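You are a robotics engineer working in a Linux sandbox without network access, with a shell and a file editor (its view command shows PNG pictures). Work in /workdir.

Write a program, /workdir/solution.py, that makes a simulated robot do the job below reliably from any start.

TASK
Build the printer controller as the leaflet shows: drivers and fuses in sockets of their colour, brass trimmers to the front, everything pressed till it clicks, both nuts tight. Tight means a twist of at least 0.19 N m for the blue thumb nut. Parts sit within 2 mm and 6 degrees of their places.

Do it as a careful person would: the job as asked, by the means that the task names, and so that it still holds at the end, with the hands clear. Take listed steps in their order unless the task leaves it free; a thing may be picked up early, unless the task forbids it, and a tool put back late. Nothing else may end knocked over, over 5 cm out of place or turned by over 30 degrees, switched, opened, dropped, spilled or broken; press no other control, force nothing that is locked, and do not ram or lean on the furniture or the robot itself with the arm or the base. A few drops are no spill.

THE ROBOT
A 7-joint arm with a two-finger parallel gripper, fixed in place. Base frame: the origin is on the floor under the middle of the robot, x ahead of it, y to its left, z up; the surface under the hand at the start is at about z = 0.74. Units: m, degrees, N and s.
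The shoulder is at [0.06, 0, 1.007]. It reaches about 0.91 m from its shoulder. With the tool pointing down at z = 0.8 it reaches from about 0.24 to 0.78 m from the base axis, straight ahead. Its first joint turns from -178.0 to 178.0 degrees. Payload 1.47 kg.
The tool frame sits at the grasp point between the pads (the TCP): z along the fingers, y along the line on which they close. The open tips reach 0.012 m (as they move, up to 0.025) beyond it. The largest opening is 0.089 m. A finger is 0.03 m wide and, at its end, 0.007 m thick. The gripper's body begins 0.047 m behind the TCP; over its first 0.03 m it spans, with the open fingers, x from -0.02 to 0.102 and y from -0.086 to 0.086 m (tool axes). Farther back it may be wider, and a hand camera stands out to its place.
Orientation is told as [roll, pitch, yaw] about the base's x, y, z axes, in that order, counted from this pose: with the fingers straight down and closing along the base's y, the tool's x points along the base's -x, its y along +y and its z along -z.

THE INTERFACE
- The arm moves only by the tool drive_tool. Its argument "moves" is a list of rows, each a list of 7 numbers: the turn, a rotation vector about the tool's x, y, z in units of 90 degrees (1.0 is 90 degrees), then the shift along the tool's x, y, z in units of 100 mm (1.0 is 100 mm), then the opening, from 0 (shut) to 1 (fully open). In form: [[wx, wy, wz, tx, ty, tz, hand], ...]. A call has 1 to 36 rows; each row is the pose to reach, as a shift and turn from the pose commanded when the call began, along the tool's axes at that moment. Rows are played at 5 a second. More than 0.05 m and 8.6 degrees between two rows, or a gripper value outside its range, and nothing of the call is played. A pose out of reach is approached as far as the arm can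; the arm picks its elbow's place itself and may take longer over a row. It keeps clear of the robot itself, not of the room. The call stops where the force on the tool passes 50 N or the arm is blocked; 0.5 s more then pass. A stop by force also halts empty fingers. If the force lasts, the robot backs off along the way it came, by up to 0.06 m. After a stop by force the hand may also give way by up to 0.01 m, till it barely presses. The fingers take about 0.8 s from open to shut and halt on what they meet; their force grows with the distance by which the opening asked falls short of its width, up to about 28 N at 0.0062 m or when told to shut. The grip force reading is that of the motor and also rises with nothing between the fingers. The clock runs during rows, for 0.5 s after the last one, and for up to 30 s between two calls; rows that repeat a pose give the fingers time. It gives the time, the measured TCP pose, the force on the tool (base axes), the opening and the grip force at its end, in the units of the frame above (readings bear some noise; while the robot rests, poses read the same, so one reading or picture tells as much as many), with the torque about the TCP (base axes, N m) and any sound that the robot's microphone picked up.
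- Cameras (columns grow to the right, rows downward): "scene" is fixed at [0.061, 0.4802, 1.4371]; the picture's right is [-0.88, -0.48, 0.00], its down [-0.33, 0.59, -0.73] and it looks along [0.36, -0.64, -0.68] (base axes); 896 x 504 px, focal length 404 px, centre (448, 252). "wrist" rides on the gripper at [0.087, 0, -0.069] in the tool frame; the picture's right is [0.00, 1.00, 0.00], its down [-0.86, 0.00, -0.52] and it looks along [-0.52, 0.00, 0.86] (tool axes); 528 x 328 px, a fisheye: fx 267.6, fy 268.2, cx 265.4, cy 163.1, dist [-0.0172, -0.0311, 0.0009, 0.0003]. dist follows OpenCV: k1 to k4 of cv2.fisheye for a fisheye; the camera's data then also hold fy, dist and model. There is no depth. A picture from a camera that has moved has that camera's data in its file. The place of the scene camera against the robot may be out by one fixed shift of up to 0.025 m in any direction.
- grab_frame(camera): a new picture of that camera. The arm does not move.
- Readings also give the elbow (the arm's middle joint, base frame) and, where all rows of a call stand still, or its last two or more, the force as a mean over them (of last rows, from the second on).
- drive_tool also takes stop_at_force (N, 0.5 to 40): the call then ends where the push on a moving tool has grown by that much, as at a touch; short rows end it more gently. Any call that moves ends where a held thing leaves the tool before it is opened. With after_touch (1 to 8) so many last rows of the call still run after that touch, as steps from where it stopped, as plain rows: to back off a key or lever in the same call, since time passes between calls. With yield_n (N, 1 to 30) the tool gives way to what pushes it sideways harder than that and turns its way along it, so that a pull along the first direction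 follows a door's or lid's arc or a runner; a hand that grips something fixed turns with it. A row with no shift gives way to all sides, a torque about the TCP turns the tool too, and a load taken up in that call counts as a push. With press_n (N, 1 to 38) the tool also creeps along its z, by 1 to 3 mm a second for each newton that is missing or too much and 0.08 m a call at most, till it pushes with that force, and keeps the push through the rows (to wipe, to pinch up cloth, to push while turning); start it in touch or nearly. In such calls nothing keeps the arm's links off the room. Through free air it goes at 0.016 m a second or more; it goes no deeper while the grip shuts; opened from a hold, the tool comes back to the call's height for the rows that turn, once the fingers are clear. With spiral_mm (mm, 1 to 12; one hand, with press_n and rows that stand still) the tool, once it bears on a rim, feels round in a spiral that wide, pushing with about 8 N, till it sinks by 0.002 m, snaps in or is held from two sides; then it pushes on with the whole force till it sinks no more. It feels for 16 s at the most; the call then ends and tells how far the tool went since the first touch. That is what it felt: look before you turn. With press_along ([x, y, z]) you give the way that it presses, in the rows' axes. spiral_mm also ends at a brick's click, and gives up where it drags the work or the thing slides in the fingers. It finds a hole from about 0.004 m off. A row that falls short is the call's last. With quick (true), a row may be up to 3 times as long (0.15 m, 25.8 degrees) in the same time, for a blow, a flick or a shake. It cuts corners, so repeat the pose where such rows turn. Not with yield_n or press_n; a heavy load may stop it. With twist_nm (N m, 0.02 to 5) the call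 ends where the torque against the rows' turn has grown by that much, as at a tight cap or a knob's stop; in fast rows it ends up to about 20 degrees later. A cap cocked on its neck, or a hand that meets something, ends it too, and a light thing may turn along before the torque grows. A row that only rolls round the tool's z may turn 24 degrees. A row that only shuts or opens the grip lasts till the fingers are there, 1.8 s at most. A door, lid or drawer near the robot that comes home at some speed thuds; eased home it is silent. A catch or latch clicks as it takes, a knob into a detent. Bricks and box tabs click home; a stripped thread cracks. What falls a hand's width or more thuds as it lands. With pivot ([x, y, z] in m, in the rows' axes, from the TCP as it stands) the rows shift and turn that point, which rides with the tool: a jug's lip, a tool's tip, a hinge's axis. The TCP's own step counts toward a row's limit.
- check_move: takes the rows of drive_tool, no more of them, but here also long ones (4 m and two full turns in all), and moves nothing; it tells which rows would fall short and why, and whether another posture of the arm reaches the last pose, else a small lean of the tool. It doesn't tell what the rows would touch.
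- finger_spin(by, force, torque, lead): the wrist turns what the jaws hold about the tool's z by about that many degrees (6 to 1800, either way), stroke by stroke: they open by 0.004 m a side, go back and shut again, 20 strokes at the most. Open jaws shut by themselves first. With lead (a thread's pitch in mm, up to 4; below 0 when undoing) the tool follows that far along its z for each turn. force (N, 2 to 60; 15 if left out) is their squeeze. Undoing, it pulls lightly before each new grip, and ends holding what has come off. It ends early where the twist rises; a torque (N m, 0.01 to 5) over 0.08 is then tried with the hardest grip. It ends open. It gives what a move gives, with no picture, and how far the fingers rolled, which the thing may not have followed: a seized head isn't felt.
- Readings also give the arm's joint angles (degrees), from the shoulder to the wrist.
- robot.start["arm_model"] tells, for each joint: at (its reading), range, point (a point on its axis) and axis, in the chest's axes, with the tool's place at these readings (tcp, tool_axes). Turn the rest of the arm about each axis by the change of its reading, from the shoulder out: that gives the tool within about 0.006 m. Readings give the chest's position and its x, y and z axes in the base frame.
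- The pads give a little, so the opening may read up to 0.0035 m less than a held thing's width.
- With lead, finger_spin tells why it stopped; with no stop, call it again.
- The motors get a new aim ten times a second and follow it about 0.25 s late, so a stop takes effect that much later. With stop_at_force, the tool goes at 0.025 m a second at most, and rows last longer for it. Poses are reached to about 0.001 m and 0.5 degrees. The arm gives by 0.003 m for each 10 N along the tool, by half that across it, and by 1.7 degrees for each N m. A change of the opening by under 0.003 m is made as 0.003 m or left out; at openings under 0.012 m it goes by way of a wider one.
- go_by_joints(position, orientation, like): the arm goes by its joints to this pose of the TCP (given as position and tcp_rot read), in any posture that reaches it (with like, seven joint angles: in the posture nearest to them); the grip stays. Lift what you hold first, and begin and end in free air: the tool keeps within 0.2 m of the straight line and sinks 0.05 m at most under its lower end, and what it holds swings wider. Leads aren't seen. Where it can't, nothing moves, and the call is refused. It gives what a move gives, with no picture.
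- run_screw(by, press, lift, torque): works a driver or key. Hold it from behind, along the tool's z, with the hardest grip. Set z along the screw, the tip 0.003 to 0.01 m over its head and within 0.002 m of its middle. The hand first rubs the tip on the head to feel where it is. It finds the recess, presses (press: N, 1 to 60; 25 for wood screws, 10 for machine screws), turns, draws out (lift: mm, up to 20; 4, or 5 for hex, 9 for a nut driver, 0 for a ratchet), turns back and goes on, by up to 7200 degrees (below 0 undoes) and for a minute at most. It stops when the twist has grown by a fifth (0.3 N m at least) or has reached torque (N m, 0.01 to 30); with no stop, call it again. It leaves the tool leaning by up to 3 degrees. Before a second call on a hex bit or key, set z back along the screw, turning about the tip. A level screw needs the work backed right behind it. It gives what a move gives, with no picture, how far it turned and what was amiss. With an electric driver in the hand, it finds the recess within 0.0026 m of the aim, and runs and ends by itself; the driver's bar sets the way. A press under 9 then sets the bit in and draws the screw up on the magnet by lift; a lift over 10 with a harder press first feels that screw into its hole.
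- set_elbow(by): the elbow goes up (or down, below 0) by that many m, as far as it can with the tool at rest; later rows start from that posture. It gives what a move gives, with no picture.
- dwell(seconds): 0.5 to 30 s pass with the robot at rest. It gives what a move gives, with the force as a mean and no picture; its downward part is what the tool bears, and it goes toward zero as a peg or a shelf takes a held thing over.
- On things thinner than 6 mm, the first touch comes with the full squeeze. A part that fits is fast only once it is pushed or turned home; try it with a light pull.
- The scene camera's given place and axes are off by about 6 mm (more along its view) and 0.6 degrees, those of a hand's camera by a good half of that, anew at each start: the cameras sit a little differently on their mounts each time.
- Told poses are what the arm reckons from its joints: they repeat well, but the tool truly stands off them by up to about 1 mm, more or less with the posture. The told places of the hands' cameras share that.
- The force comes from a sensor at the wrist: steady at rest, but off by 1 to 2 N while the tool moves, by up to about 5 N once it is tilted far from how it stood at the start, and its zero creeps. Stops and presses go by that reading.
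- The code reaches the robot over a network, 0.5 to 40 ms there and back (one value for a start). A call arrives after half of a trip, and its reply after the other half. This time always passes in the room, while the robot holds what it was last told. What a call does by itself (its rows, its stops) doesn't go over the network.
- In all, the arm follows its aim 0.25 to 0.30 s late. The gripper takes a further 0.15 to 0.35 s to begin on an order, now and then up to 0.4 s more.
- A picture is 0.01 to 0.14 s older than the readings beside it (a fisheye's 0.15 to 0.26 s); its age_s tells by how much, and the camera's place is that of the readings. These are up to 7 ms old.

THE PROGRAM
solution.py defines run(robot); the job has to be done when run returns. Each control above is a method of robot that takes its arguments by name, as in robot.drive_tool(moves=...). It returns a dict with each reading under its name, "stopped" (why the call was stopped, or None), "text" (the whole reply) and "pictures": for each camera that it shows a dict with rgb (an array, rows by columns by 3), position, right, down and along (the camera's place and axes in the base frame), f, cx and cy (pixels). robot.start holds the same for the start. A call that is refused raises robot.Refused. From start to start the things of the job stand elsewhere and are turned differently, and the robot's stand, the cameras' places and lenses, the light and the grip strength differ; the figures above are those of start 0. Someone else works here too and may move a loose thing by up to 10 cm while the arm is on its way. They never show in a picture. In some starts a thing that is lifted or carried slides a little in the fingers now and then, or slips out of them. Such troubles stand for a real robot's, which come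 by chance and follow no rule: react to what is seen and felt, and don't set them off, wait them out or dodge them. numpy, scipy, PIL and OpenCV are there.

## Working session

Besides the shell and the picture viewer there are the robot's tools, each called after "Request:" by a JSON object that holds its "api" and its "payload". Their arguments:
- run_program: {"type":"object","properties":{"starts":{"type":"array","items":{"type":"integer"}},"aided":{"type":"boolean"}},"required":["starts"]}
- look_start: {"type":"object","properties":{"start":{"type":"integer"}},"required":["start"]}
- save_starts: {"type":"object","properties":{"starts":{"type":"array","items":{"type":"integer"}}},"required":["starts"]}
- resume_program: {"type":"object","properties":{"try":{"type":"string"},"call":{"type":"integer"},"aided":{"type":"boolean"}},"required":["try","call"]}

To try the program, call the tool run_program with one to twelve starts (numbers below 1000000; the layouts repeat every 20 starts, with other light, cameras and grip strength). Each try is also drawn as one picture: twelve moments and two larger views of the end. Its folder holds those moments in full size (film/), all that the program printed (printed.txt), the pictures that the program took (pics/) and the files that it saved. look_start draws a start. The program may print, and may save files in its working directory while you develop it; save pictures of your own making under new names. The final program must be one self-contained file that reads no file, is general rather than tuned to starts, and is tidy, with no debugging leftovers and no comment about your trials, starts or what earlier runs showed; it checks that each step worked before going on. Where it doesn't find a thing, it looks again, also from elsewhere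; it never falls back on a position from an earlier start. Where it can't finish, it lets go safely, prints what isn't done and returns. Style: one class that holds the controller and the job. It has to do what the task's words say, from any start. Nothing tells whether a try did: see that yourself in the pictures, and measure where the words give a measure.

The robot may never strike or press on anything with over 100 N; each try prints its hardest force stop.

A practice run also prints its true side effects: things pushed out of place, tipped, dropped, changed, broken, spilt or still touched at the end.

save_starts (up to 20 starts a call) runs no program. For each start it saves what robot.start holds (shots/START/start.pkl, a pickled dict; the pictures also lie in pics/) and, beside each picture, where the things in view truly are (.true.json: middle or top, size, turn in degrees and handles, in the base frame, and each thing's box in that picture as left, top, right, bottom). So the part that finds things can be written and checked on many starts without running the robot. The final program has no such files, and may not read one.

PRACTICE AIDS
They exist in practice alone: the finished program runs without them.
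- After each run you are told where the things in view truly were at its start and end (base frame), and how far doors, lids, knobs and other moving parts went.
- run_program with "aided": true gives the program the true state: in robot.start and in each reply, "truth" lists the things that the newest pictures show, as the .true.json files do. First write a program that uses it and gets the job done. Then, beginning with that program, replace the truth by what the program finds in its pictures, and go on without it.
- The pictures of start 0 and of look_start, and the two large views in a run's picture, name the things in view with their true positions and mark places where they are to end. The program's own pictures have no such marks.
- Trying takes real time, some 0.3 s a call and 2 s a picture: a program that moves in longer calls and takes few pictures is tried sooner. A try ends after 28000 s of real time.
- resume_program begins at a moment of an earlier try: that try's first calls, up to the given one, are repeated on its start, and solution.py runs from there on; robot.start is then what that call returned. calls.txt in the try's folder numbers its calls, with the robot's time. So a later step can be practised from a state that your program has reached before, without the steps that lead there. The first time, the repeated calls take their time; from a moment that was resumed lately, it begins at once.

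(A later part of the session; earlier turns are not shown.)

```bash
cd /workdir; wc -l src/*; cat src/run.txt; cat mk.sh; cat x1.py; cat src/f_class.py | sed -n 1,420p
```

```text
   125 src/a_geom.py
   249 src/b_fit.py
   168 src/c_parts.py
   240 src/d_arm.py
   329 src/e_find.py
   832 src/f_class.py
     4 src/run.txt
   132 src/z_dev.py
  2079 total


def run(robot):
    ControllerBuilder(robot).build()
#!/bin/bash
# mk.sh [extra files]: solution.py = src/[a-y]_*.py + extras
cd /workdir; cat src/[a-y]_*.py "$@" > solution.py; python3 -m py_compile solution.py
def run(robot):
    dev_run(robot, limit=2800)


class ControllerBuilder:
    """The arm's controller and the job."""

    def __init__(self, robot):
        self.robot = robot
        self.clicked = self.bumped = self.lost = False
        self.note(robot.start)
        self.aim, self.opening = self.tool, 1.0
        picture = robot.start["pictures"]["wrist"]
        axes = Rotation.from_matrix(np.c_[picture["right"], picture["down"], picture["along"]])
        self.mount = self.told_mount = inv(self.tool) @ pose(picture["position"], axes.as_matrix())
        self.table = 0.74
        self.base = self.bench = self.loose = self.usual = self.untouched = self.held = self.doubted = None
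        self.fixed, self.holder = np.zeros((2, *BENCH_CELLS[::-1]), np.float32)
        self.views, self.portraits, self.spots, self.fitted = [], [], [], []
        self.bad_guesses, self.bad_grips, self.places = [], [], []

    # ------------------------------------------------------------ moving

    def note(self, reply):
        axes = Rotation.from_euler("xyz", reply["tcp_rot"], degrees=True).as_matrix() @ np.diag([-1, 1, -1])
        self.tool, self.gap = pose(reply["position"], axes), reply["finger_gap"]
        self.joints, self.elbow = reply["joint angles"], np.array(reply["elbow"])
        for sound in re.findall(r"\b(snap|click|pop)\b", reply["text"]):
            self.clicked = sound != "pop"
        return reply

    def rows(self, poses):
        rows, last = [], np.zeros(3)
        for T in poses:
            step = inv(self.aim) @ T
            short = Rotation.from_matrix(step[:3, :3]).as_rotvec(degrees=True)
            last = min(short, short - 360 * unit(short + 1e-9), key=lambda way: np.linalg.norm(way - last))
            rows.append([*map(float, last / 90), *map(float, step[:3, 3] * 10), self.opening])
        return rows

    def play(self, poses, **options):
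        """One call along the poses; tells whether it ran to its end."""
        reply = self.note(self.robot.drive_tool(moves=self.rows(poses), **options))
        distance, angle = apart(self.tool, poses[-1])
        on_aim = not reply["stopped"] and "press_n" not in options and distance < 3 * MM and angle < 2
        self.aim = poses[-1] if on_aim else self.tool
        self.bumped = "force" in (reply["stopped"] or "") or np.linalg.norm(reply["ft_force"]) > 15
        if self.held and (self.gap < self.held.width / 2 or "left the tool" in reply["text"]):
            self.lost, self.held = True, None
            raise Trouble("it slipped out of the fingers")
        return not reply["stopped"] and distance < 15 * MM and angle < 4

    def rest(self):
        self.note(self.robot.dwell(seconds=0.8))
        self.aim = self.tool

    def follow(self, goals, step=0.045):
        """Goes by way of some poses; tells whether it got there."""
        poses = subdivide([self.aim, *goals], step, 7.5)
        return all(self.play(poses[first:first + 22]) for first in range(0, len(poses), 22))

    def move(self, goal, step=0.01):
        if not self.follow([goal], step):
            raise Trouble("the arm stopped short")

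    def settle(self, goal):
        """Goes to a pose nearby as exactly as the arm can."""
        for _ in range(2):
            distance, angle = apart(self.tool, goal)
            if distance < 0.5 * MM and angle < 0.5:
                break
            self.move(goal)
            self.rest()

    def creep(self, goal, force, step):
        """Goes toward a pose till something is touched; tells how much higher the tool stays."""
        poses = subdivide([self.aim, goal], step, 2)
        all(self.play(poses[first:first + 36], stop_at_force=force) for first in range(0, len(poses), 36))
        return self.tool[2, 3] - goal[2, 3]

    def feel(self, goal):
        """Goes down to where a touch is due, at a pose or just under it."""
        if self.creep(shift(0, 0, -5 * MM) @ goal, 4, 1 * MM) < 1 * MM:
            raise Trouble("nothing was felt at its place")

    def press(self, force):
        """Pushes straight down, giving way to the sides."""
        self.play([self.aim] * 6, press_n=force, press_along=[*map(float, -self.aim[2, :3])], yield_n=2)

    def lift(self, by, step=0.01):
        self.move(shift(0, 0, by) @ self.aim, step)

    def set_gap(self, gap):
        self.opening = opening_for(gap)
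        self.play([self.aim] * 3)

    def obstacles(self):
        return np.maximum.reduce([self.loose, self.fixed, self.holder])

    def overlap(self, tool, gap, heights):
        """How much of the hand (cubic mm) would be inside things."""
        points, volumes = hand_points(round(gap, 3))
        points = apply(tool, points)
        return volumes[points[:, 2] - self.table < heights[cells_of(points, self.base)]].sum()

    def safe_heights(self, stances):
        """For each stance of a way, the least height of the TCP at which hand and load pass well over everything."""
        if self.loose is None:
            return self.table + TRAVEL
        points = np.concatenate([hand_points(gap)[0] for gap in {round(self.gap, 2), round(self.opening * FULL_GAP, 2)}])
        if self.held:
            points = np.r_[points, apply(self.held.pose, self.held.part.model.points)]
        heights, needed = np.maximum(widened(self.obstacles(), 22 * MM), 18 * MM), []
        for T in map(from_stance, stances):
            there = apply(T, points)
            needed.append(np.max(heights[cells_of(there, self.base)] - there[:, 2] + T[2, 3]))
        return self.table + np.minimum(maximum_filter1d(needed, 5) + 20 * MM, TRAVEL + 0.04)

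    def route(self, goal):
        """A way to a pose that the arm can follow: up, round the robot, and down. None if there is none."""
        start = to_stance(self.aim, -self.joints[6])
        ends = [to_stance(goal)]
        if abs(ends[0][3]) > 150:
            ends.append(to_stance(goal, -ends[0][3]))
        via = way_round(self.aim[:3, 3], goal[:3, 3], self.base) if self.held and not self.held.part.large else []
        for end in ends:
            stances = blend_stances(start, end, via)
            stances[:, 2] = np.maximum(stances[:, 2], self.safe_heights(stances))
            for stance in [*stances] * 2:
                stance[1] -= overstretch(from_stance(stance))
            poses = [*map(from_stance, stances), goal]
            if "every row is in reach" in self.robot.check_move(moves=self.rows(poses))["text"]:
                return poses
        return None

    def mend_posture(self, always=False):
        """Elbow and wrist wander off as the hand moves about; this brings them back over the line from shoulder to hand."""
        if not always and abs(self.joints[2]) < 65 and abs(self.joints[4]) < 90:
            return
        angle, _, _, roll, *lean = to_stance(self.aim)
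        clear = self.table + 0.22
        self.follow(self.route(from_stance((angle, 0.42, clear, roll, *lean))) or [self.aim])
        for most in (120, 90, 60, 30, 0):
            for _ in range(4):
                if self.tool[2, 3] < clear - 0.04:
                    self.follow([shift(0.04 * Z) @ self.aim])
            roll = np.clip(roll, -most, most)
            goal = from_stance((angle, 0.42, clear, roll, 0, 0))
            log('mend', np.round(self.joints))
            with contextlib.suppress(self.robot.Refused):
                self.note(self.robot.go_by_joints(position=goal[:3, 3].tolist(), like=[angle, -15, 0, 130, 0, 60, -roll],
                                                  orientation=[0, 0, wrap(angle + roll + 180)]))
                return self.rest()
        raise Trouble("the arm is stuck at a joint's stop")

    def travel(self, goal):
        for _ in range(2):
            poses = self.route(goal)
            if poses and self.follow(poses):
                return
            log('travel failed', poses is None)
            if poses and self.bumped:
                raise Trouble("the hand met something on its way")
            self.mend_posture(always=True)
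        raise Trouble("a pose is out of reach")

    def best_in_reach(self, options):
        """The cheapest of some options whose tool pose, and the one that is to follow it, the arm can get to."""
        options = [option for option in options if roll_of(option.tool) < 165 and not overstretch(option.tool)]
        for option in sorted(options, key=lambda option: option.cost + 20 * max(roll_of(option.tool) - 135, 0))[:60]:
            if all(self.route(T) for T in (option.tool, *getattr(option, "then", ()))):
                return option
        raise Trouble("no pose for it is in reach")

    # ------------------------------------------------------------ looking

    def look(self):
        self.rest()
        picture = self.robot.grab_frame(camera="wrist")["pictures"]["wrist"]
        view = Record(tool=self.tool, gap=self.gap, camera=self.tool @ self.mount, softness=0.85,
                      rgb=picture["rgb"].astype(np.float32) / 255, size=picture["rgb"].shape[1::-1],
                      focal=np.array([picture["f"], picture["fy"]]), centre=np.array([picture["cx"], picture["cy"]]),
                      lens=np.r_[picture["dist"][::-1], 1])
        view.hidden = hidden_by_hand(view, 9 if self.mount is self.told_mount else 2)
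        return view

    def unblocked(self, view, top):
        """The view without the pixels in which the assembly hides whatever is lower than top."""
        pixels, hidden = pixel_grid(view.size), view.hidden.copy()
        for z in np.arange(top - self.table, 58 * MM, 6 * MM):
            hidden |= self.fixed[cells_of(on_level(view, pixels, self.table + z), self.base)] > z
        return Record(**{**vars(view), "hidden": hidden})

    def sight_pose(self, point, distance, side, tilt):
        """The pose from which the camera sees a point a little above the picture's middle, clear of the fingers."""
        T = hand_pose((0, 0, 0), side, tilt)
        return shift(point - apply(T @ self.mount, unit(np.array([0, -0.1, 1])) * distance)) @ T

    def go_see(self, point, distance, sides, tilts):
        """Looks at a point from the first of these stances that is in reach, else from farther out."""
        outward = unit((point - SHOULDER) * (1, 1, 0))
        stances = itertools.product((0, 0.05, -0.05, 0.1), sides, tilts)
        self.opening = 1.0
        self.mend_posture()
        self.travel(self.best_in_reach(Record(tool=self.sight_pose(point + away * outward, distance, side, tilt),
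                                              cost=1000 * rank) for rank, (away, side, tilt) in enumerate(stances)).tool)
        return self.look()

    def close_views(self, point, distance, count=2):
        """Looks at a point from different sides, with the hand and the line of sight clear of things."""
        heights, views = widened(self.obstacles(), 8 * MM) + 10 * MM, []
        self.opening = 1.0
        for _ in range(count):
            self.mend_posture()
            options = []
            for side, tilt, farther in itertools.product(range(0, 360, 30), (0, 20, -15, 40), (0, 0.04, 0.09)):
                T = self.sight_pose(point, distance + farther, side, tilt)
                sight = np.linspace(point, (T @ self.mount)[:3, 3], 20)[2:]
                cost = 300 * np.sum(self.fixed[cells_of(sight, self.base)] > sight[:, 2] - self.table)
                cost += self.overlap(T, FULL_GAP, heights) + 6000 * farther + 5 * abs(tilt) + apart(T, self.tool)[1]
                cost += sum(9000 * max(unit(sight[-1] - point) @ unit(view.camera[:3, 3] - point) - 0.7, 0) for view in views)
                options.append(Record(tool=T, cost=cost))
            self.travel(self.best_in_reach(options).tool)
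            views.append(self.look())
        return views

    # ------------------------------------------------------------ getting to know the bench

    def find_base(self):
        """The white cover stands out from afar; the dull base is then looked for in front of it."""
        own = bearing(self.tool[:3, 3])
        for angle in [own, *sorted(range(-90, 91, 30), key=lambda angle: abs(angle - own / 2))]:
            with contextlib.suppress(Trouble):
                point = SHOULDER + apply(turn(Z, angle), (0.5, 0, self.table))
                view = self.go_see(point, 0.45, [angle], [25, 10])
                likeness, T = find_large(view, COVER.model, shift(point) @ turn(Z, angle - 90), 0.45, 90)
                for ahead in (0.13, 0.22, 0) if likeness > 0.55 else ():
                    guess = level(T @ shift(0, -ahead, 0), self.table)
                    view = self.go_see(guess[:3, 3], 0.3, [bearing(guess[:3, 3])], [10, 25])
                    likeness, base = find_large(view, BASE, guess, 0.3, 30)
                    result = fit([view], BASE, base, (10, 10, 5, 0.1, 0.1, 5), (3, 2, 1))
                    if result and likeness > 0.45 and result.score > 0.35:
                        return level(result.pose, self.table)
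        raise Trouble("the base was not found")

    def calibrate(self, model, T):
        """Looks at a fixed thing from all round: tells its pose, and sets how the camera really sits on the hand."""
        stances = ((-135, 0, 0.23), (-90, 25, 0.2), (-45, 0, 0.23), (0, 10, 0.21), (45, 0, 0.23), (90, 25, 0.2),
                   (135, 0, 0.23))
        views = [self.go_see(T[:3, 3], distance, [bearing(T[:3, 3]) + roll], [tilt]) for roll, tilt, distance in stances]
        self.mount, T = solve_mount(views, model, T, self.mount, self.told_mount)
        return T

    def survey(self):
        """Looks over the whole bench, and notes where things stand and how high."""
        back = heading(self.base[:3, 1])
        points = [(0.02 + x * s, y, 0) for y, s in ((0.14, 1), (0, -1), (-0.15, 1)) for x in (-0.3, -0.15, 0, 0.15, 0.3)]
        self.views = [self.go_see(point, 0.25, [back, back + 80, back - 80], [25, 12])
                      for point in apply(self.base, points)]
        self.usual = table_tone(self.views, self.base)
        for view in self.views:
            view.bare, view.pale = bare_table(view, self.usual), colourless(view, self.usual)
        self.chart()
        if (T := find_holder(self.views, self.spots)) is not None:
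            for view in self.views:
                view.bare |= grow(draw(view, HOLDER.model, T) > 0, 3) & ~view.pale.hidden
            self.chart()
            self.holder = solid_heights(HOLDER.model, T, self.base)
            self.spots += [spot_at(apply(T, (0, s * SLOT_Y * MM, 0)), area=0) for s in SIDES]
        if self.untouched is None:
            self.untouched = self.loose > 0

    def portray(self):
        """Keeps pictures of the assembly from all round, against which a part dropped on it will show."""
        point, back = apply(self.base, 0.02 * Z), heading(self.base[:3, 1])
        self.portraits = [self.go_see(point, 0.2, [back + roll], [tilt, 10])
                          for roll, tilt in ((-125, -5), (-45, -5), (0, 25), (45, -5), (125, -5))]

    def chart(self):
        """Draws the map of loose things from the survey's pictures, and lists the spots where small parts may be."""
        self.loose, bench = height_map(self.views, self.base)
        self.loose[widened(self.fixed, 4 * MM) > 0] = 0
        free = self.loose > 0
        for part in (BOARD, COVER):
            T = None if part in self.fitted else next(self.large_sightings(part), None)
            if T is not None:
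                free &= ~self.flatten(part, T, 0)
                self.loose = np.maximum(self.loose, widened(solid_heights(part.model, T, self.base), 4 * MM))
        card = leaflet_heights(self.views[:5], self.base)
        self.bench = bench & (card == 0)
        self.spots = spots_on(free & self.bench, self.base)
        self.loose[~bench] = 50 * MM
        self.loose[~grow(bench, 30)] = 130 * MM
        self.loose = np.maximum(self.loose, card)

    def flatten(self, part, T, height):
        """Lowers the map where a part is known to be, or to have been; tells those cells."""
        cells = widened(solid_heights(part.model, T, self.base), 4 * MM) > 0
        self.loose[cells] = np.minimum(self.loose[cells], height * (height > 5 * MM))
        return cells

    def large_sightings(self, part):
        usual = apply(self.base, (0, 0.13 if part is COVER else -0.14, 0.25))
        for view in sorted(self.views, key=lambda view: np.linalg.norm(view.camera[:3, 3] - usual)):
            below = shift(*view.camera[:2, 3], self.table + STAND) @ pose(rot=self.base[:3, :3])
            likeness, T = find_large(view, part.model, below, 0.26, part.period // 2)
            if likeness > 0.5:
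                yield T

    def is_new(self, point):
        """Whether what lies at a point has come there, or has been touched, since the first survey."""
        return not self.untouched[cells_of(point, self.base)]

    def disturb(self, part, point):
        self.untouched &= np.linalg.norm((bench_points(self.base, 0) - point)[..., :2], axis=2) > part.radius + 6 * MM

    def on_assembly(self, point):
        return self.fixed[cells_of(point, self.base)] > 6 * MM

    def rests_at(self, part, point):
        return part.rests + part.falls if part in FUSES or self.is_new(point) else part.rests

    def promise(self, part, spot):
        """How like the part a spot of the survey looked, and where; each vain visit counts against it."""
        if part not in spot.matches:
            matches = []
            for view in views_of(self.views, spot.at)[:2]:
                score, T = find_small(view, part, self.rests_at(part, spot.at), spot.at, spot.search, 30)[0]
                matches.append((score - 0.2 * (score > 0.4 and not has_its_colour([view], part, T, self.usual)), T))
            matches = matches or [(0, shift(spot.at))]
            alone = spot.area < (3.4 * part.radius) ** 2 and self.loose[cells_of(spot.at, self.base)] < 50 * MM
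            spot.matches[part] = np.mean([score for score, _ in matches]) + 0.15 * alone, matches[0][1]
        score, T = spot.matches[part]
        visits = sum(tried is part and apart(T, S)[0] < 15 * MM for tried, S in self.bad_guesses)
        return score - 0.2 * visits + 0.15 * self.is_new(apply(T, part.middle)), T

    def guesses(self, part, count, least):
        if part.large:
            yield from itertools.islice(self.large_sightings(part), count // 2)
            return
        for _ in range(count):
            score, T = max((self.promise(part, spot) for spot in self.spots), key=lambda match: match[0],
                           default=(0, None))
            log('ranked', part.name, round(float(score), 2), T is not None and show(T)[:2])
            if score > least:
                yield T

    def inspect(self, part, T):
        """The exact pose of a part that should be near T, or None."""
        middle = apply(T, part.middle)
        if part.large:
            views = self.close_views(middle, 0.2, 2 + self.lost)
            result = (recognise_fallen if self.lost else recognise_large)(views, part, T)
            log('inspect', part.name, result and (show(result.pose), round(result.score, 2)))
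            found = result and result.score > (0.53 if self.lost else 0.4)
        else:
            views = self.close_views(middle, 0.16, 4 if self.is_new(middle) and (self.lost or part is SINK) else 2)
            views = [self.unblocked(view, self.table + 2 * part.radius) for view in views]
            result = recognise(views, part, self.rests_at(part, middle), np.r_[middle[:2], self.table], 18 * MM)
            log('inspect', part.name, result and (show(result.pose), round(result.score, 2), round(result.likeness, 2), bool(has_its_colour(views, part, result.pose, self.usual))))
            found = (result and result.score + result.likeness > 1.1 and not self.on_assembly(apply(result.pose, part.middle))
                     and has_its_colour(views, part, result.pose, self.usual))
        if not found:
            return None
        T = right_way_up(views, part, result.pose, self.usual)
        raised = part.large or part in FUSES and self.holder[cells_of(middle, self.base)] > 0
        flat = laid_flat(part, T, self.table + np.array([0, part.stand if upright(T) else HOLDER_PLATE][:1 + raised]))
        if flat is None or part.large and self.lost:
            return T
        return fit(views, part.model, flat, (2, 2, 0.05, 0.05, 0.05, 2)).pose

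    def find_stray(self, part):
        """The pose of a lost part on the assembly or beside it, found by what has changed there; or None."""
        views, changes, self.opening = [], [], 1.0
        for earlier in self.portraits:
            self.mend_posture()
            self.travel(earlier.tool)
            views.append(view := self.look())
            changes.append(Record(**{**vars(view), "hidden": view.hidden | earlier.hidden}))
            changes[-1].changed = changed(view, earlier, self.table + 18 * MM) & ~bare_table(view, self.usual)
        point, share = stray_point(changes, self.base, part.radius)
        point[2] = max(point[2], self.table + 7 * MM)
        log('stray', part.name, apply(inv(self.base), point) / MM, round(share, 2))
        if share < 0.15:
            return None
        if not self.on_assembly(point):
            self.disturb(part, point)
            if (T := self.inspect(part, shift(point - part.middle))) is not None:
                return T
        result = tumbled_pose(views, [cut_out(view, self.usual) for view in changes], part, point)
        log('tumbled', result and (show(inv(self.base) @ result.pose), round(result.score, 2), round(result.likeness, 2), bool(has_its_colour(views, part, result.pose, self.usual))))
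        if result and (result.score + result.likeness > 0.8 or share > 0.55 and self.on_assembly(point)):
            self.doubted = right_way_up(views, part, result.pose, self.usual)
            return self.doubted
        return None

    def locate(self, part):
        """Inspects the likeliest places. If the part is at none of them, or has been lost, surveys the bench anew,
        and in the end searches those pictures all over. None if it is not found."""
        if self.lost and self.portraits and not part.large and (T := self.find_stray(part)) is not None:
            return T
        for stage, (count, least) in enumerate(((3 * (not self.lost), 0.68), (4, 0.6), (8, 0.45))):
            if stage == 1:
                self.survey()
            if stage == 2:
                points = bench_points(self.base, 0)[::15, ::15][(self.bench & (self.loose < 50 * MM))[::15, ::15]]
                self.spots += [spot_at(point, search=20 * MM) for point in points if not self.on_assembly(point)]
            for guess in self.guesses(part, count, least):
                self.bad_guesses.append((part, guess))
                if (T := self.inspect(part, guess)) is not None:
                    self.bad_guesses.pop()
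                    self.lost &= part.large
                    return T
        self.lost = True
        return None

    # ------------------------------------------------------------ taking and putting down

    def seat_for(self, part, seat, hold):
        """Of the seat's poses that look the same, the one that suits the hand with this hold best; or None."""
        seats = [seat @ turn(Z, yaw) for yaw in range(0, 360, part.period)]
        if hold[2, 2] > -0.7:
```

```bash
cd /workdir; sed -n 420,832p src/f_class.py
```

```text
        if hold[2, 2] > -0.7:
            return None
        if abs(hold[2, 2]) < 0.93:
            return min(seats, key=lambda S: (S @ inv(hold))[:3, 0] @ self.base[:3, 1])
        best = min(seats, key=lambda S: roll_of(S @ inv(hold)))
        return best if roll_of(best @ inv(hold)) < 140 else None

    def floor(self, points):
        """The height of the table, or of the fixed things on it, under points."""
        return self.table + np.maximum(self.fixed, self.holder)[cells_of(points, self.base)]

    def others(self, part, T):
        """The map of everything but a part."""
        own = widened(solid_heights(part.model, T, self.base), 4 * MM) > 0
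        return np.maximum.reduce([self.loose * ~own, self.fixed, self.holder])

    def choose_grip(self, part, T, seat, detour=0, any_way=False):
        """The grip that keeps clearest of other things. One that cannot fit the part at once costs the detour."""
        known, heights, grips = np.maximum(self.fixed, self.holder), self.others(part, T), []
        flat = np.abs(T[2, :3]).max() > 0.995 and footing(part, T)[0][2, 3] < self.table + 2 * MM
        ready = seat is not None and (part.large or not self.on_assembly(apply(T, part.middle)))
        for grip in [*top_grips(part, T, self.floor, any_way), *(slanted_grips(part, T) if flat else ())]:
            across = abs(grip.tool[:3, 1] @ T[:3, 0]) > 0.7
            direct = part in FUSES and across if grip.slanted else grip.plain and upright(T)
            grip.seat = self.seat_for(part, seat, inv(grip.tool) @ T) if direct and ready else None
            grip.cost += self.overlap(grip.tool, grip.gap, heights) * (5 if grip.slanted else 1)
            grip.cost += 10 * self.overlap(grip.tool, grip.gap + 4 * MM, known)
            grip.cost += sum(2000 for bad in self.bad_grips if same_grip(bad, grip))
            grip.risk = grip.cost
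            if grip.seat is None and not grip.slanted:
                grip.cost += 3e4 if part in FUSES and upright(T) else detour
            if part in FUSES and across == upright(T):
                grip.cost += 700
            grips.append(grip)
        grip = self.best_in_reach(grips)
        if grip.risk > 1500 and not any_way and not part.large:
            return min(grip, self.choose_grip(part, T, seat, detour, True), key=lambda grip: grip.cost)
        log('grip', part.name, show(inv(T) @ grip.tool), 'cost', round(grip.cost), round(grip.risk), 'w', round(grip.width / MM, 1), 'gap', round(grip.gap / MM, 1), 'share', round(getattr(grip, 'share', 0), 2), 'skew', getattr(grip, 'skew', 0), round(getattr(grip, 'stagger', 0) / MM), 'slanted' * grip.slanted, 'direct' * (grip.seat is not None))
        return grip

    def shove(self, part, T):
        """Pushes a part that lies too cramped to be gripped toward free room, if there is a way."""
        heights, middle, options = self.others(part, T), apply(T, part.middle), list(shoves(part, T, self.floor))
        room = cv2.distanceTransform(np.uint8(heights == 0), cv2.DIST_L2, 5) * CELL
        for option in options:
            option.cost += sum(self.overlap(shift(share * option.by) @ option.tool, 0, heights) for share in (0, 0.5, 1))
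            option.cost += 4e4 * max(0.025 - room[cells_of(middle + 0.9 * option.by, self.base)], 0)
            option.cost += sum(1500 for place in self.places if np.linalg.norm(place - option.tool[:3, 3]) < 8 * MM)
        options = [option for option in options if option.cost < 6000]
        log('shoves', len(options))
        if not options:
            return
        shove, self.opening = self.best_in_reach(options), 0
        log('shove', show(inv(self.base) @ shove.tool), self.base[:3, :3].T @ shove.by / MM, round(shove.cost))
        above = shift(0, 0, 2 * part.radius + 5 * MM) @ shove.tool
        self.places.append(shove.tool[:3, 3])
        self.mend_posture()
        self.travel(above)
        self.rest()
        self.settle(above)
        self.lost, self.bad_grips = True, []
        if self.creep(shove.tool, 4, 2 * MM) < 2 * MM:
            self.creep(shift(shove.by) @ shove.tool, 6, 3 * MM)
            log('shoved', self.base[:3, :3].T @ (self.tool[:3, 3] - shove.tool[:3, 3]) / MM)
            self.move(shift(-3 * MM * unit(shove.by)) @ self.aim)
            self.disturb(part, middle + shove.by)
        raise Trouble("it had to be pushed into the open")

    def look_again(self, part, T):
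        """The part's pose as seen from just above it. What two inspections agree on stands if this look fails."""
        view, toward = self.unblocked(self.look(), T[2, 3] + 2 * part.radius), unit(self.tool[:3, 0] * (1, 1, 0))
        results = [fit([view], part.model, shift(toward * step * MM) @ T, (2, 2, 0.05, 0.05, 0.05, 4)) for step in (0, -1.5, 1.5)]
        result = max(filter(None, results), key=lambda result: result.gain, default=None)
        log('hover', result and (show(result.pose), round(result.score, 2), 'off', twist_between(T, result.pose)[:2] / MM))
        if result and result.score > 0.35 and apart(result.pose, T)[0] < 4 * MM:
            return result.pose
        doubted, self.doubted = self.doubted, T
        if doubted is None or apart(doubted, T)[0] > 2.5 * MM:
            raise Trouble("it is no longer where it was")
        return T

    def take(self, part, T, grip):
        """Looks once more from just above the part, then grips it."""
        above = shift(0, 0, part.size[2] + 12 * MM)
        self.mend_posture()
        self.opening = opening_for(grip.gap)
        self.travel(above @ grip.tool)
        seen = self.look_again(part, T)
        tool, T, middle = seen @ inv(T) @ grip.tool, seen, apply(seen, part.middle)
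        self.settle(above @ tool)
        self.bad_grips.append(grip)
        if not part.large:
            self.disturb(part, middle)
        if grip.slanted:
            self.creep(shift(0, 0, 3 * MM) @ tool, 5, 2.5 * MM)
            short = self.creep(shift(0, 0, -2.5 * MM) @ tool, 3, 0.6 * MM)
            log('slant touch', short / MM - 2.5)
            self.rest()
            self.settle(shift(0, 0, 0.5 * MM) @ pose(np.r_[tool[:2, 3], self.tool[2, 3]], tool[:3, :3]))
            short = self.tool[2, 3] - tool[2, 3]
        else:
            short = self.creep(tool, 5, 2 * MM)
        log('short', round(short / MM, 1))
        if short > (2.5 * MM if upright(T) else 1.8 * MM):
            raise Trouble("a finger met something")
        self.rest()
        self.set_gap(0)
        least = grip.width - 3 * MM if grip.slanted or grip.square and upright(T) else 3 * MM
        if not least < self.gap < grip.width + 3 * MM:
            raise Trouble("the grip missed it")
        hold = inv(tool) @ T
        hold = pose(hold[:3, 3] + (inv(self.tool) @ tool)[:3, 3] * (1, 0, 1), hold[:3, :3])
        if grip.slanted:
            hold = shift(apply(inv(pose(rot=tool[:3, :3])), -0.6 * MM * Z)) @ hold
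        self.held = Record(part=part, pose=hold, rest=T, width=self.gap)
        raised = shift(0, 0, 12 * MM) @ self.aim
        if all(self.creep(raised, 6, 3 * MM) < -4 * MM for _ in range(2)):
            self.held = None
            raise Trouble("it is caught")
        self.spots = [spot for spot in self.spots if np.linalg.norm((spot.at - middle)[:2]) > min(0.7 * part.radius, 0.02)]
        self.flatten(part, T, max(footing(part, T)[0][2, 3] - self.table, 0) * 1.2)
        self.bad_grips = []

    def release(self, play=9 * MM):
        gap, self.held = self.held.width + play, None
        self.set_gap(gap)
        self.lift(30 * MM)

    def free_spots(self):
        """The roomiest places on the bench within easy reach."""
        points = bench_points(self.base, 0)
        room = cv2.distanceTransform(np.uint8(self.obstacles() == 0), cv2.DIST_L2, 5) * CELL
        reach = np.linalg.norm((points - SHOULDER)[..., :2], axis=2)
        merit = np.minimum(room, 0.055) - 0.3 * np.maximum(np.abs(reach - 0.42) - 0.1, 0)
        merit -= 0.02 * np.linalg.norm(points - self.base[:3, 3], axis=2)
        for place in self.places:
            merit -= 0.03 * (np.linalg.norm(points - place, axis=2) < 0.03)
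        for _ in range(60):
            cell = np.unravel_index(merit.argmax(), merit.shape)
            yield points[cell], merit[cell] - 10 * max(self.held.part.radius + 8 * MM - room[cell], 0)
            merit[np.linalg.norm(points - points[cell], axis=2) < 0.022] = -1

    def choose_place(self, rest):
        """A free place for the held part, lying as in the pose rest, with room for the grip that is to follow."""
        part, heights, options = self.held.part, widened(self.obstacles(), 4 * MM), []
        lying = inv(footing(part, rest)[0]) @ rest
        following = sorted(slanted_grips(part, lying), key=lambda grip: grip.cost)[:1]
        for (point, merit), yaw in itertools.product(self.free_spots(), range(0, 360, 15)):
            place = shift(point) @ turn(Z, yaw)
            tool, then = place @ lying @ inv(self.held.pose), [place @ grip.tool for grip in following]
            cost = 2 * self.overlap(tool, self.held.width + 13 * MM, heights) + roll_of(tool) - 2e4 * merit
            for grip, T in zip(following, then):
                cost += 3 * self.overlap(T, grip.gap, heights) + 4 * abs(roll_of(T) - 80)
            options.append(Record(tool=shift(0, 0, 10 * MM) @ tool, cost=cost, pose=place @ lying, then=then))
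        return self.best_in_reach(options)

    def put_down(self, rest):
        """Sets the held part on a free place, a large one back where it was; tells its pose there."""
        part = self.held.part
        for last in (False, False, True):
            back = Record(pose=rest, tool=shift(0, 0, 10 * MM) @ rest @ inv(self.held.pose))
            place = back if part.large else self.choose_place(rest)
            self.travel(place.tool)
            short = self.creep(shift(0, 0, -14 * MM) @ place.tool, 3, 1 * MM)
            log('put down', show(place.pose), 'cost', round(getattr(place, 'cost', 0)), 'touch', round(short / MM - 4, 1))
            self.rest()
            self.places.append(place.pose[:3, 3])
            self.loose = np.maximum(self.loose, solid_heights(part.model, place.pose, self.base))
            if short < 9 * MM or last or part.large:
                break
            self.lift(15 * MM)
        self.release()
        self.lost &= part.large
        self.spots.append(spot_at(apply(place.pose, part.middle)))
        self.spots[-1].matches[part] = 1.2, place.pose
        return place.pose

    def fetch(self, part, T, seat):
        """Gets the part into the hand in a way that suits its seat, moving or turning it over first if need be."""
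        for detour in (400, 2000, 2000, 4000, *[3e4] * 4):
            grip = self.choose_grip(part, T, seat, detour)
            if not part.large and not grip.slanted and grip.risk > (4000, 1200, -1)[min(len(self.bad_grips), 2)]:
                self.make_room(part, T)
                grip = self.choose_grip(part, T, seat, detour)
            if grip.risk > 1e5:
                raise Trouble("there is no room to grip it")
            self.take(part, T, grip)
            if grip.seat is not None:
                return grip.seat
            rest = self.held.rest
            T = self.inspect(part, self.put_down(turn(grip.tool[:3, 1], -90) @ rest if grip.slanted else rest))
            if T is None:
                raise Trouble("it did not stay where it was put")
        raise Trouble("no grip on it suits its seat")

    def clear_away(self, area, spared=np.inf):
        """Sets aside the small parts that reach into an area of the map, but for one at the point spared;
        tells whether there were any."""
        def in_the_way(part, T):
            return (T is not None and np.linalg.norm(apply(T, part.middle) - spared) > 9 * MM
                    and area[cells_of(apply(T, part.model.points), self.base)].any())

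        near, moved = widened(area, 16 * MM), False
        for spot in [spot for spot in self.spots if near[cells_of(spot.at, self.base)]] * 2:
            part = max(SMALL_PARTS, key=lambda part: self.promise(part, spot)[0])
            score, T = self.promise(part, spot)
            log('in the way?', part.name, round(score, 2), show(inv(self.base) @ T))
            if score > 0.6 and any(spot is other for other in self.spots) and in_the_way(part, T):
                try:
                    if in_the_way(part, T := self.inspect(part, T)):
                        self.take(part, T, self.choose_grip(part, T, None))
                        self.put_down(self.held.rest)
                        self.spots, moved = [other for other in self.spots if other is not spot], True
                except (Trouble, self.robot.Refused) as trouble:
                    self.recover(part, trouble)
        return moved

    def make_room(self, part, T):
        """Takes away the neighbours of a cramped part, or else pushes the part itself into the open."""
        own, middle, lost = solid_heights(part.model, T, self.base), apply(T, part.middle), self.lost
        if self.holder[cells_of(middle, self.base)] and upright(T):
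            return
        self.loose, tried, self.bad_grips = np.maximum(self.loose, own), self.bad_grips, []
        moved = not self.on_assembly(middle) and self.clear_away(widened(own, 14 * MM), middle)
        self.lost, self.bad_grips = lost, [] if moved else tried
        if not moved:
            self.shove(part, T)

    # ------------------------------------------------------------ fitting

    def check_hold(self):
        """Looks how the part sits in the fingers: it may have slid down in them."""
        held, view = self.held, self.look()
        T, axes = self.tool @ held.pose, turn(Z, heading(self.tool[:3, 1]) - 90)[:3, :3]
        firm = fit([view], held.part.model, T, (1.5, 0.7, 0.4, 0.3, 3, 0.5), axes=axes)
        slid = [fit([view], held.part.model, shift(0, 0, -depth * MM) @ T, (0.4, 0.7, 2, 0.3, 3, 0.5), axes=axes)
                for depth in (3, 6, 9)]
        slid = max(filter(None, slid), key=lambda result: result.gain, default=None)
        for result in filter(None, (firm, slid)):
            tw = twist_between(T, result.pose)
            log('in hand', round(result.score, 2), round(result.gain, 2), axes.T @ tw[:3] / MM, np.degrees(axes.T @ tw[3:]), 'gap', round((self.gap - held.width) / MM, 1))
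        if slid and slid.score > 0.45 and T[2, 3] - slid.pose[2, 3] > 2.5 * MM and (not firm or slid.gain > firm.gain):
            held.pose = inv(self.tool) @ slid.pose
        elif abs(self.gap - held.width) > 2 * MM:
            raise Trouble("it has turned in the fingers")

    def offer(self, seat):
        """Brings the held part over its seat, a small one from the nearer side and low, and lowers it till it
        touches; tells the tool's pose for the seat."""
        part = self.held.part
        above = shift(0, 0, part.entry + 12 * MM)
        row, here = (apply(inv(self.base), T[:3, 3])[1] for T in (seat, self.tool))
        aside = shift(self.base[:3, 1] * (np.copysign(0.06, row if abs(row) > MM else here) - row) * (not part.large))
        self.travel(aside @ above @ seat @ inv(self.held.pose))
        self.check_hold()
        goal = seat @ inv(self.held.pose)
        self.move(above @ goal, 0.015)
        self.rest()
        self.settle(above @ goal)
        self.feel(goal)
        return goal

    def peck(self, goal):
        """Tries for the opening by straight pushes round the seat: rubbed along, a part would turn in the fingers."""
        for offset in ((0, -1), (0, 1), (-1, 0), (1, 0), (-1, -1), (1, 1), (1, -1), (-1, 1), (0, -2), (0, 2), (0, 0)):
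            rim = self.tool[2, 3]
            self.press(13)
            log('pecked', self.base[:3, :3].T @ (self.tool[:3, 3] - goal[:3, 3]) / MM, round((rim - self.tool[2, 3]) / MM, 1))
            if self.clicked or self.tool[2, 3] < rim - (1.5 if self.held.part in FUSES else 0.8) * MM:
                return
            beside = shift(self.base[:3, :2] @ offset * 1.4 * MM) @ goal
            above = shift(0, 0, rim + 4 * MM - goal[2, 3]) @ beside
            self.press(2)
            self.move(above, 3 * MM)
            self.rest()
            self.settle(above)
            self.feel(beside)
            self.press(7)

    def insert(self, seat):
        """Puts the held part in its place and presses it till it clicks. The cover has no catch."""
        part, self.clicked = self.held.part, False
        goal = self.offer(seat)
        touch = self.tool[2, 3]
        log('touched', seat[:3, :3].T @ (self.tool[:3, 3] - goal[:3, 3]) / MM, 'seat yaw in tool', round(heading(self.held.pose[:3, 0])))

        def stands_out(by):
            return not self.clicked and self.tool[2, 3] > goal[2, 3] + by * MM

        self.press(7)
        log('offered', seat[:3, :3].T @ (self.tool[:3, 3] - goal[:3, 3]) / MM)
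        if stands_out(3) and part is not SINK:
            self.peck(goal)
        for force in (16, 26):
            if stands_out(-1.5) and part is not COVER:
                self.press(force)
            if stands_out(3.3) and self.tool[2, 3] > touch - 3 * MM or part is COVER and stands_out(3.3):
                raise Trouble("it did not go into its place")
        log('pressed', seat[:3, :3].T @ (self.tool[:3, 3] - goal[:3, 3]) / MM, self.clicked)
        self.press(3)
        self.lost = True
        self.release()
        if not self.clicked and part is not COVER:
            self.push_home(part, seat)

    def push_home(self, part, seat):
        """Presses on a part that sits in its place with the shut fingertips."""
        top = apply(seat, (0, (10 if part is BOARD else 2 * (part in DRIVERS)) * MM, part.size[2]))
        goal = min((hand_pose(top + tip_reach(0) * Z, heading(self.base[:3, 0]) + side) for side in (0, 180)), key=roll_of)
        self.opening = 0
        self.mend_posture()
        self.travel(shift(0, 0, 15 * MM) @ goal)
        self.rest()
        self.settle(shift(0, 0, 10 * MM) @ goal)
        self.feel(goal)
        log('tips touch', (self.tool[:3, 3] - goal[:3, 3]) / MM)
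        if self.tool[2, 3] > goal[2, 3] + 4.5 * MM:
            raise Trouble("it stands too high to be pushed home")
        for force in (10, 20, 32):
            if not self.clicked:
                self.press(force)
        log('pushed', (self.tool[:3, 3] - goal[:3, 3]) / MM, self.clicked)
        self.press(3)
        self.lift(30 * MM)
        if not self.clicked:
            raise Trouble("it did not click")

    def screw_on(self, seat):
        """Sets the held nut on its stud and turns it down till the twist tells that it is tight."""
        goal = self.offer(seat)
        self.press(4)
        log('nut offered', (self.tool[:3, 3] - goal[:3, 3]) / MM)
        self.held, self.lost, rolled, tight = None, True, 0, False
        while rolled < 4000 and not tight:
            reply = self.note(self.robot.finger_spin(by=1080, force=15, torque=NUT_TWIST, lead=NUT_PITCH))
            rolled, tight = rolled + max(reply["fingers rolled"], 100), "rose to the torque" in reply["text"]
            log('spun', (self.tool[:3, 3] - goal[:3, 3]) / MM, rolled, reply['stopped'])
        self.aim, self.opening = self.tool, opening_for(self.gap)
        self.lift(30 * MM)
        if not tight or rolled < 1500:
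            raise Trouble("it did not come tight on the cover")

    def recover(self, part, trouble):
        """Frees the hand, setting down whatever it still holds loose."""
        print(f"{part.name}: {trouble}")
        log('TROUBLE', part.name, trouble)
        self.rest()
        for _ in range(2):
            with contextlib.suppress(Trouble, self.robot.Refused):
                if self.held and not self.clicked:
                    self.lift(30 * MM)
                    self.put_down(self.held.rest)
                    return
        with contextlib.suppress(Trouble, self.robot.Refused):
            if self.held:
                self.creep(shift(0, 0, -0.25 * (not self.clicked)) @ self.aim, 3, 4 * MM)
                self.held, self.lost = None, True
            self.set_gap(self.gap + 6 * MM * (self.gap > MM))
            self.lift(30 * MM)

    def fit_part(self, part, seat):
        """Finds a part and fits it, anew after each mishap; tells whether it is in."""
        self.bad_grips, self.places, searches = [], [], 0
        for attempt in range(12):
            self.clicked = False
            try:
                T = self.locate(part)
                if T is None:
                    searches += 1
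                    raise Trouble("it was not found")
                if part is not NUT and sits_in(part, T, seat) and attempt % 2:
                    if part is not COVER:
                        self.push_home(part, seat)
                else:
                    (self.screw_on if part is NUT else self.insert)(self.fetch(part, T, seat))
                return True
            except (Trouble, self.robot.Refused) as trouble:
                self.recover(part, trouble)
            if self.clicked or searches > 2:
                break
        return self.clicked

    def note_fitted(self, part, seat):
        self.fitted.append(part)
        self.lost = False
        self.fixed = np.maximum(self.fixed, solid_heights(part.model, seat, self.base))
        for view in self.portraits:
            view.hidden |= grow(draw(view, part.model, seat) > 0, 3)
        if part.large or len(self.fitted) in (6, 11):
            with contextlib.suppress(Trouble):
                self.portray()

    def prepare(self):
        self.base = self.calibrate(BASE, self.find_base())
        self.fixed = solid_heights(BASE, self.base, self.base)
        self.survey()
        self.clear_away(widened(solid_heights(BOARD.model, self.base, self.base), 2 * MM))

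    def build(self):
        """Does the leaflet's steps in their order, up to one that fails, and draws the hand back."""
        steps = leaflet()
        try:
            self.prepare()
            for part, seat in steps:
                if not self.fit_part(part, self.base @ seat):
                    break
                self.note_fitted(part, self.base @ seat)
        except (Trouble, self.robot.Refused) as trouble:
            print(f"Stopped: {trouble}")
        with contextlib.suppress(Trouble, self.robot.Refused):
            self.travel(shift(0, 0, max(self.table + TRAVEL - self.aim[2, 3], 0)) @ self.aim)
        left = [part.name for part, _ in steps[len(self.fitted):]]
        print("Not fitted: " + ", ".join(left) if left else "The controller is built.")
```

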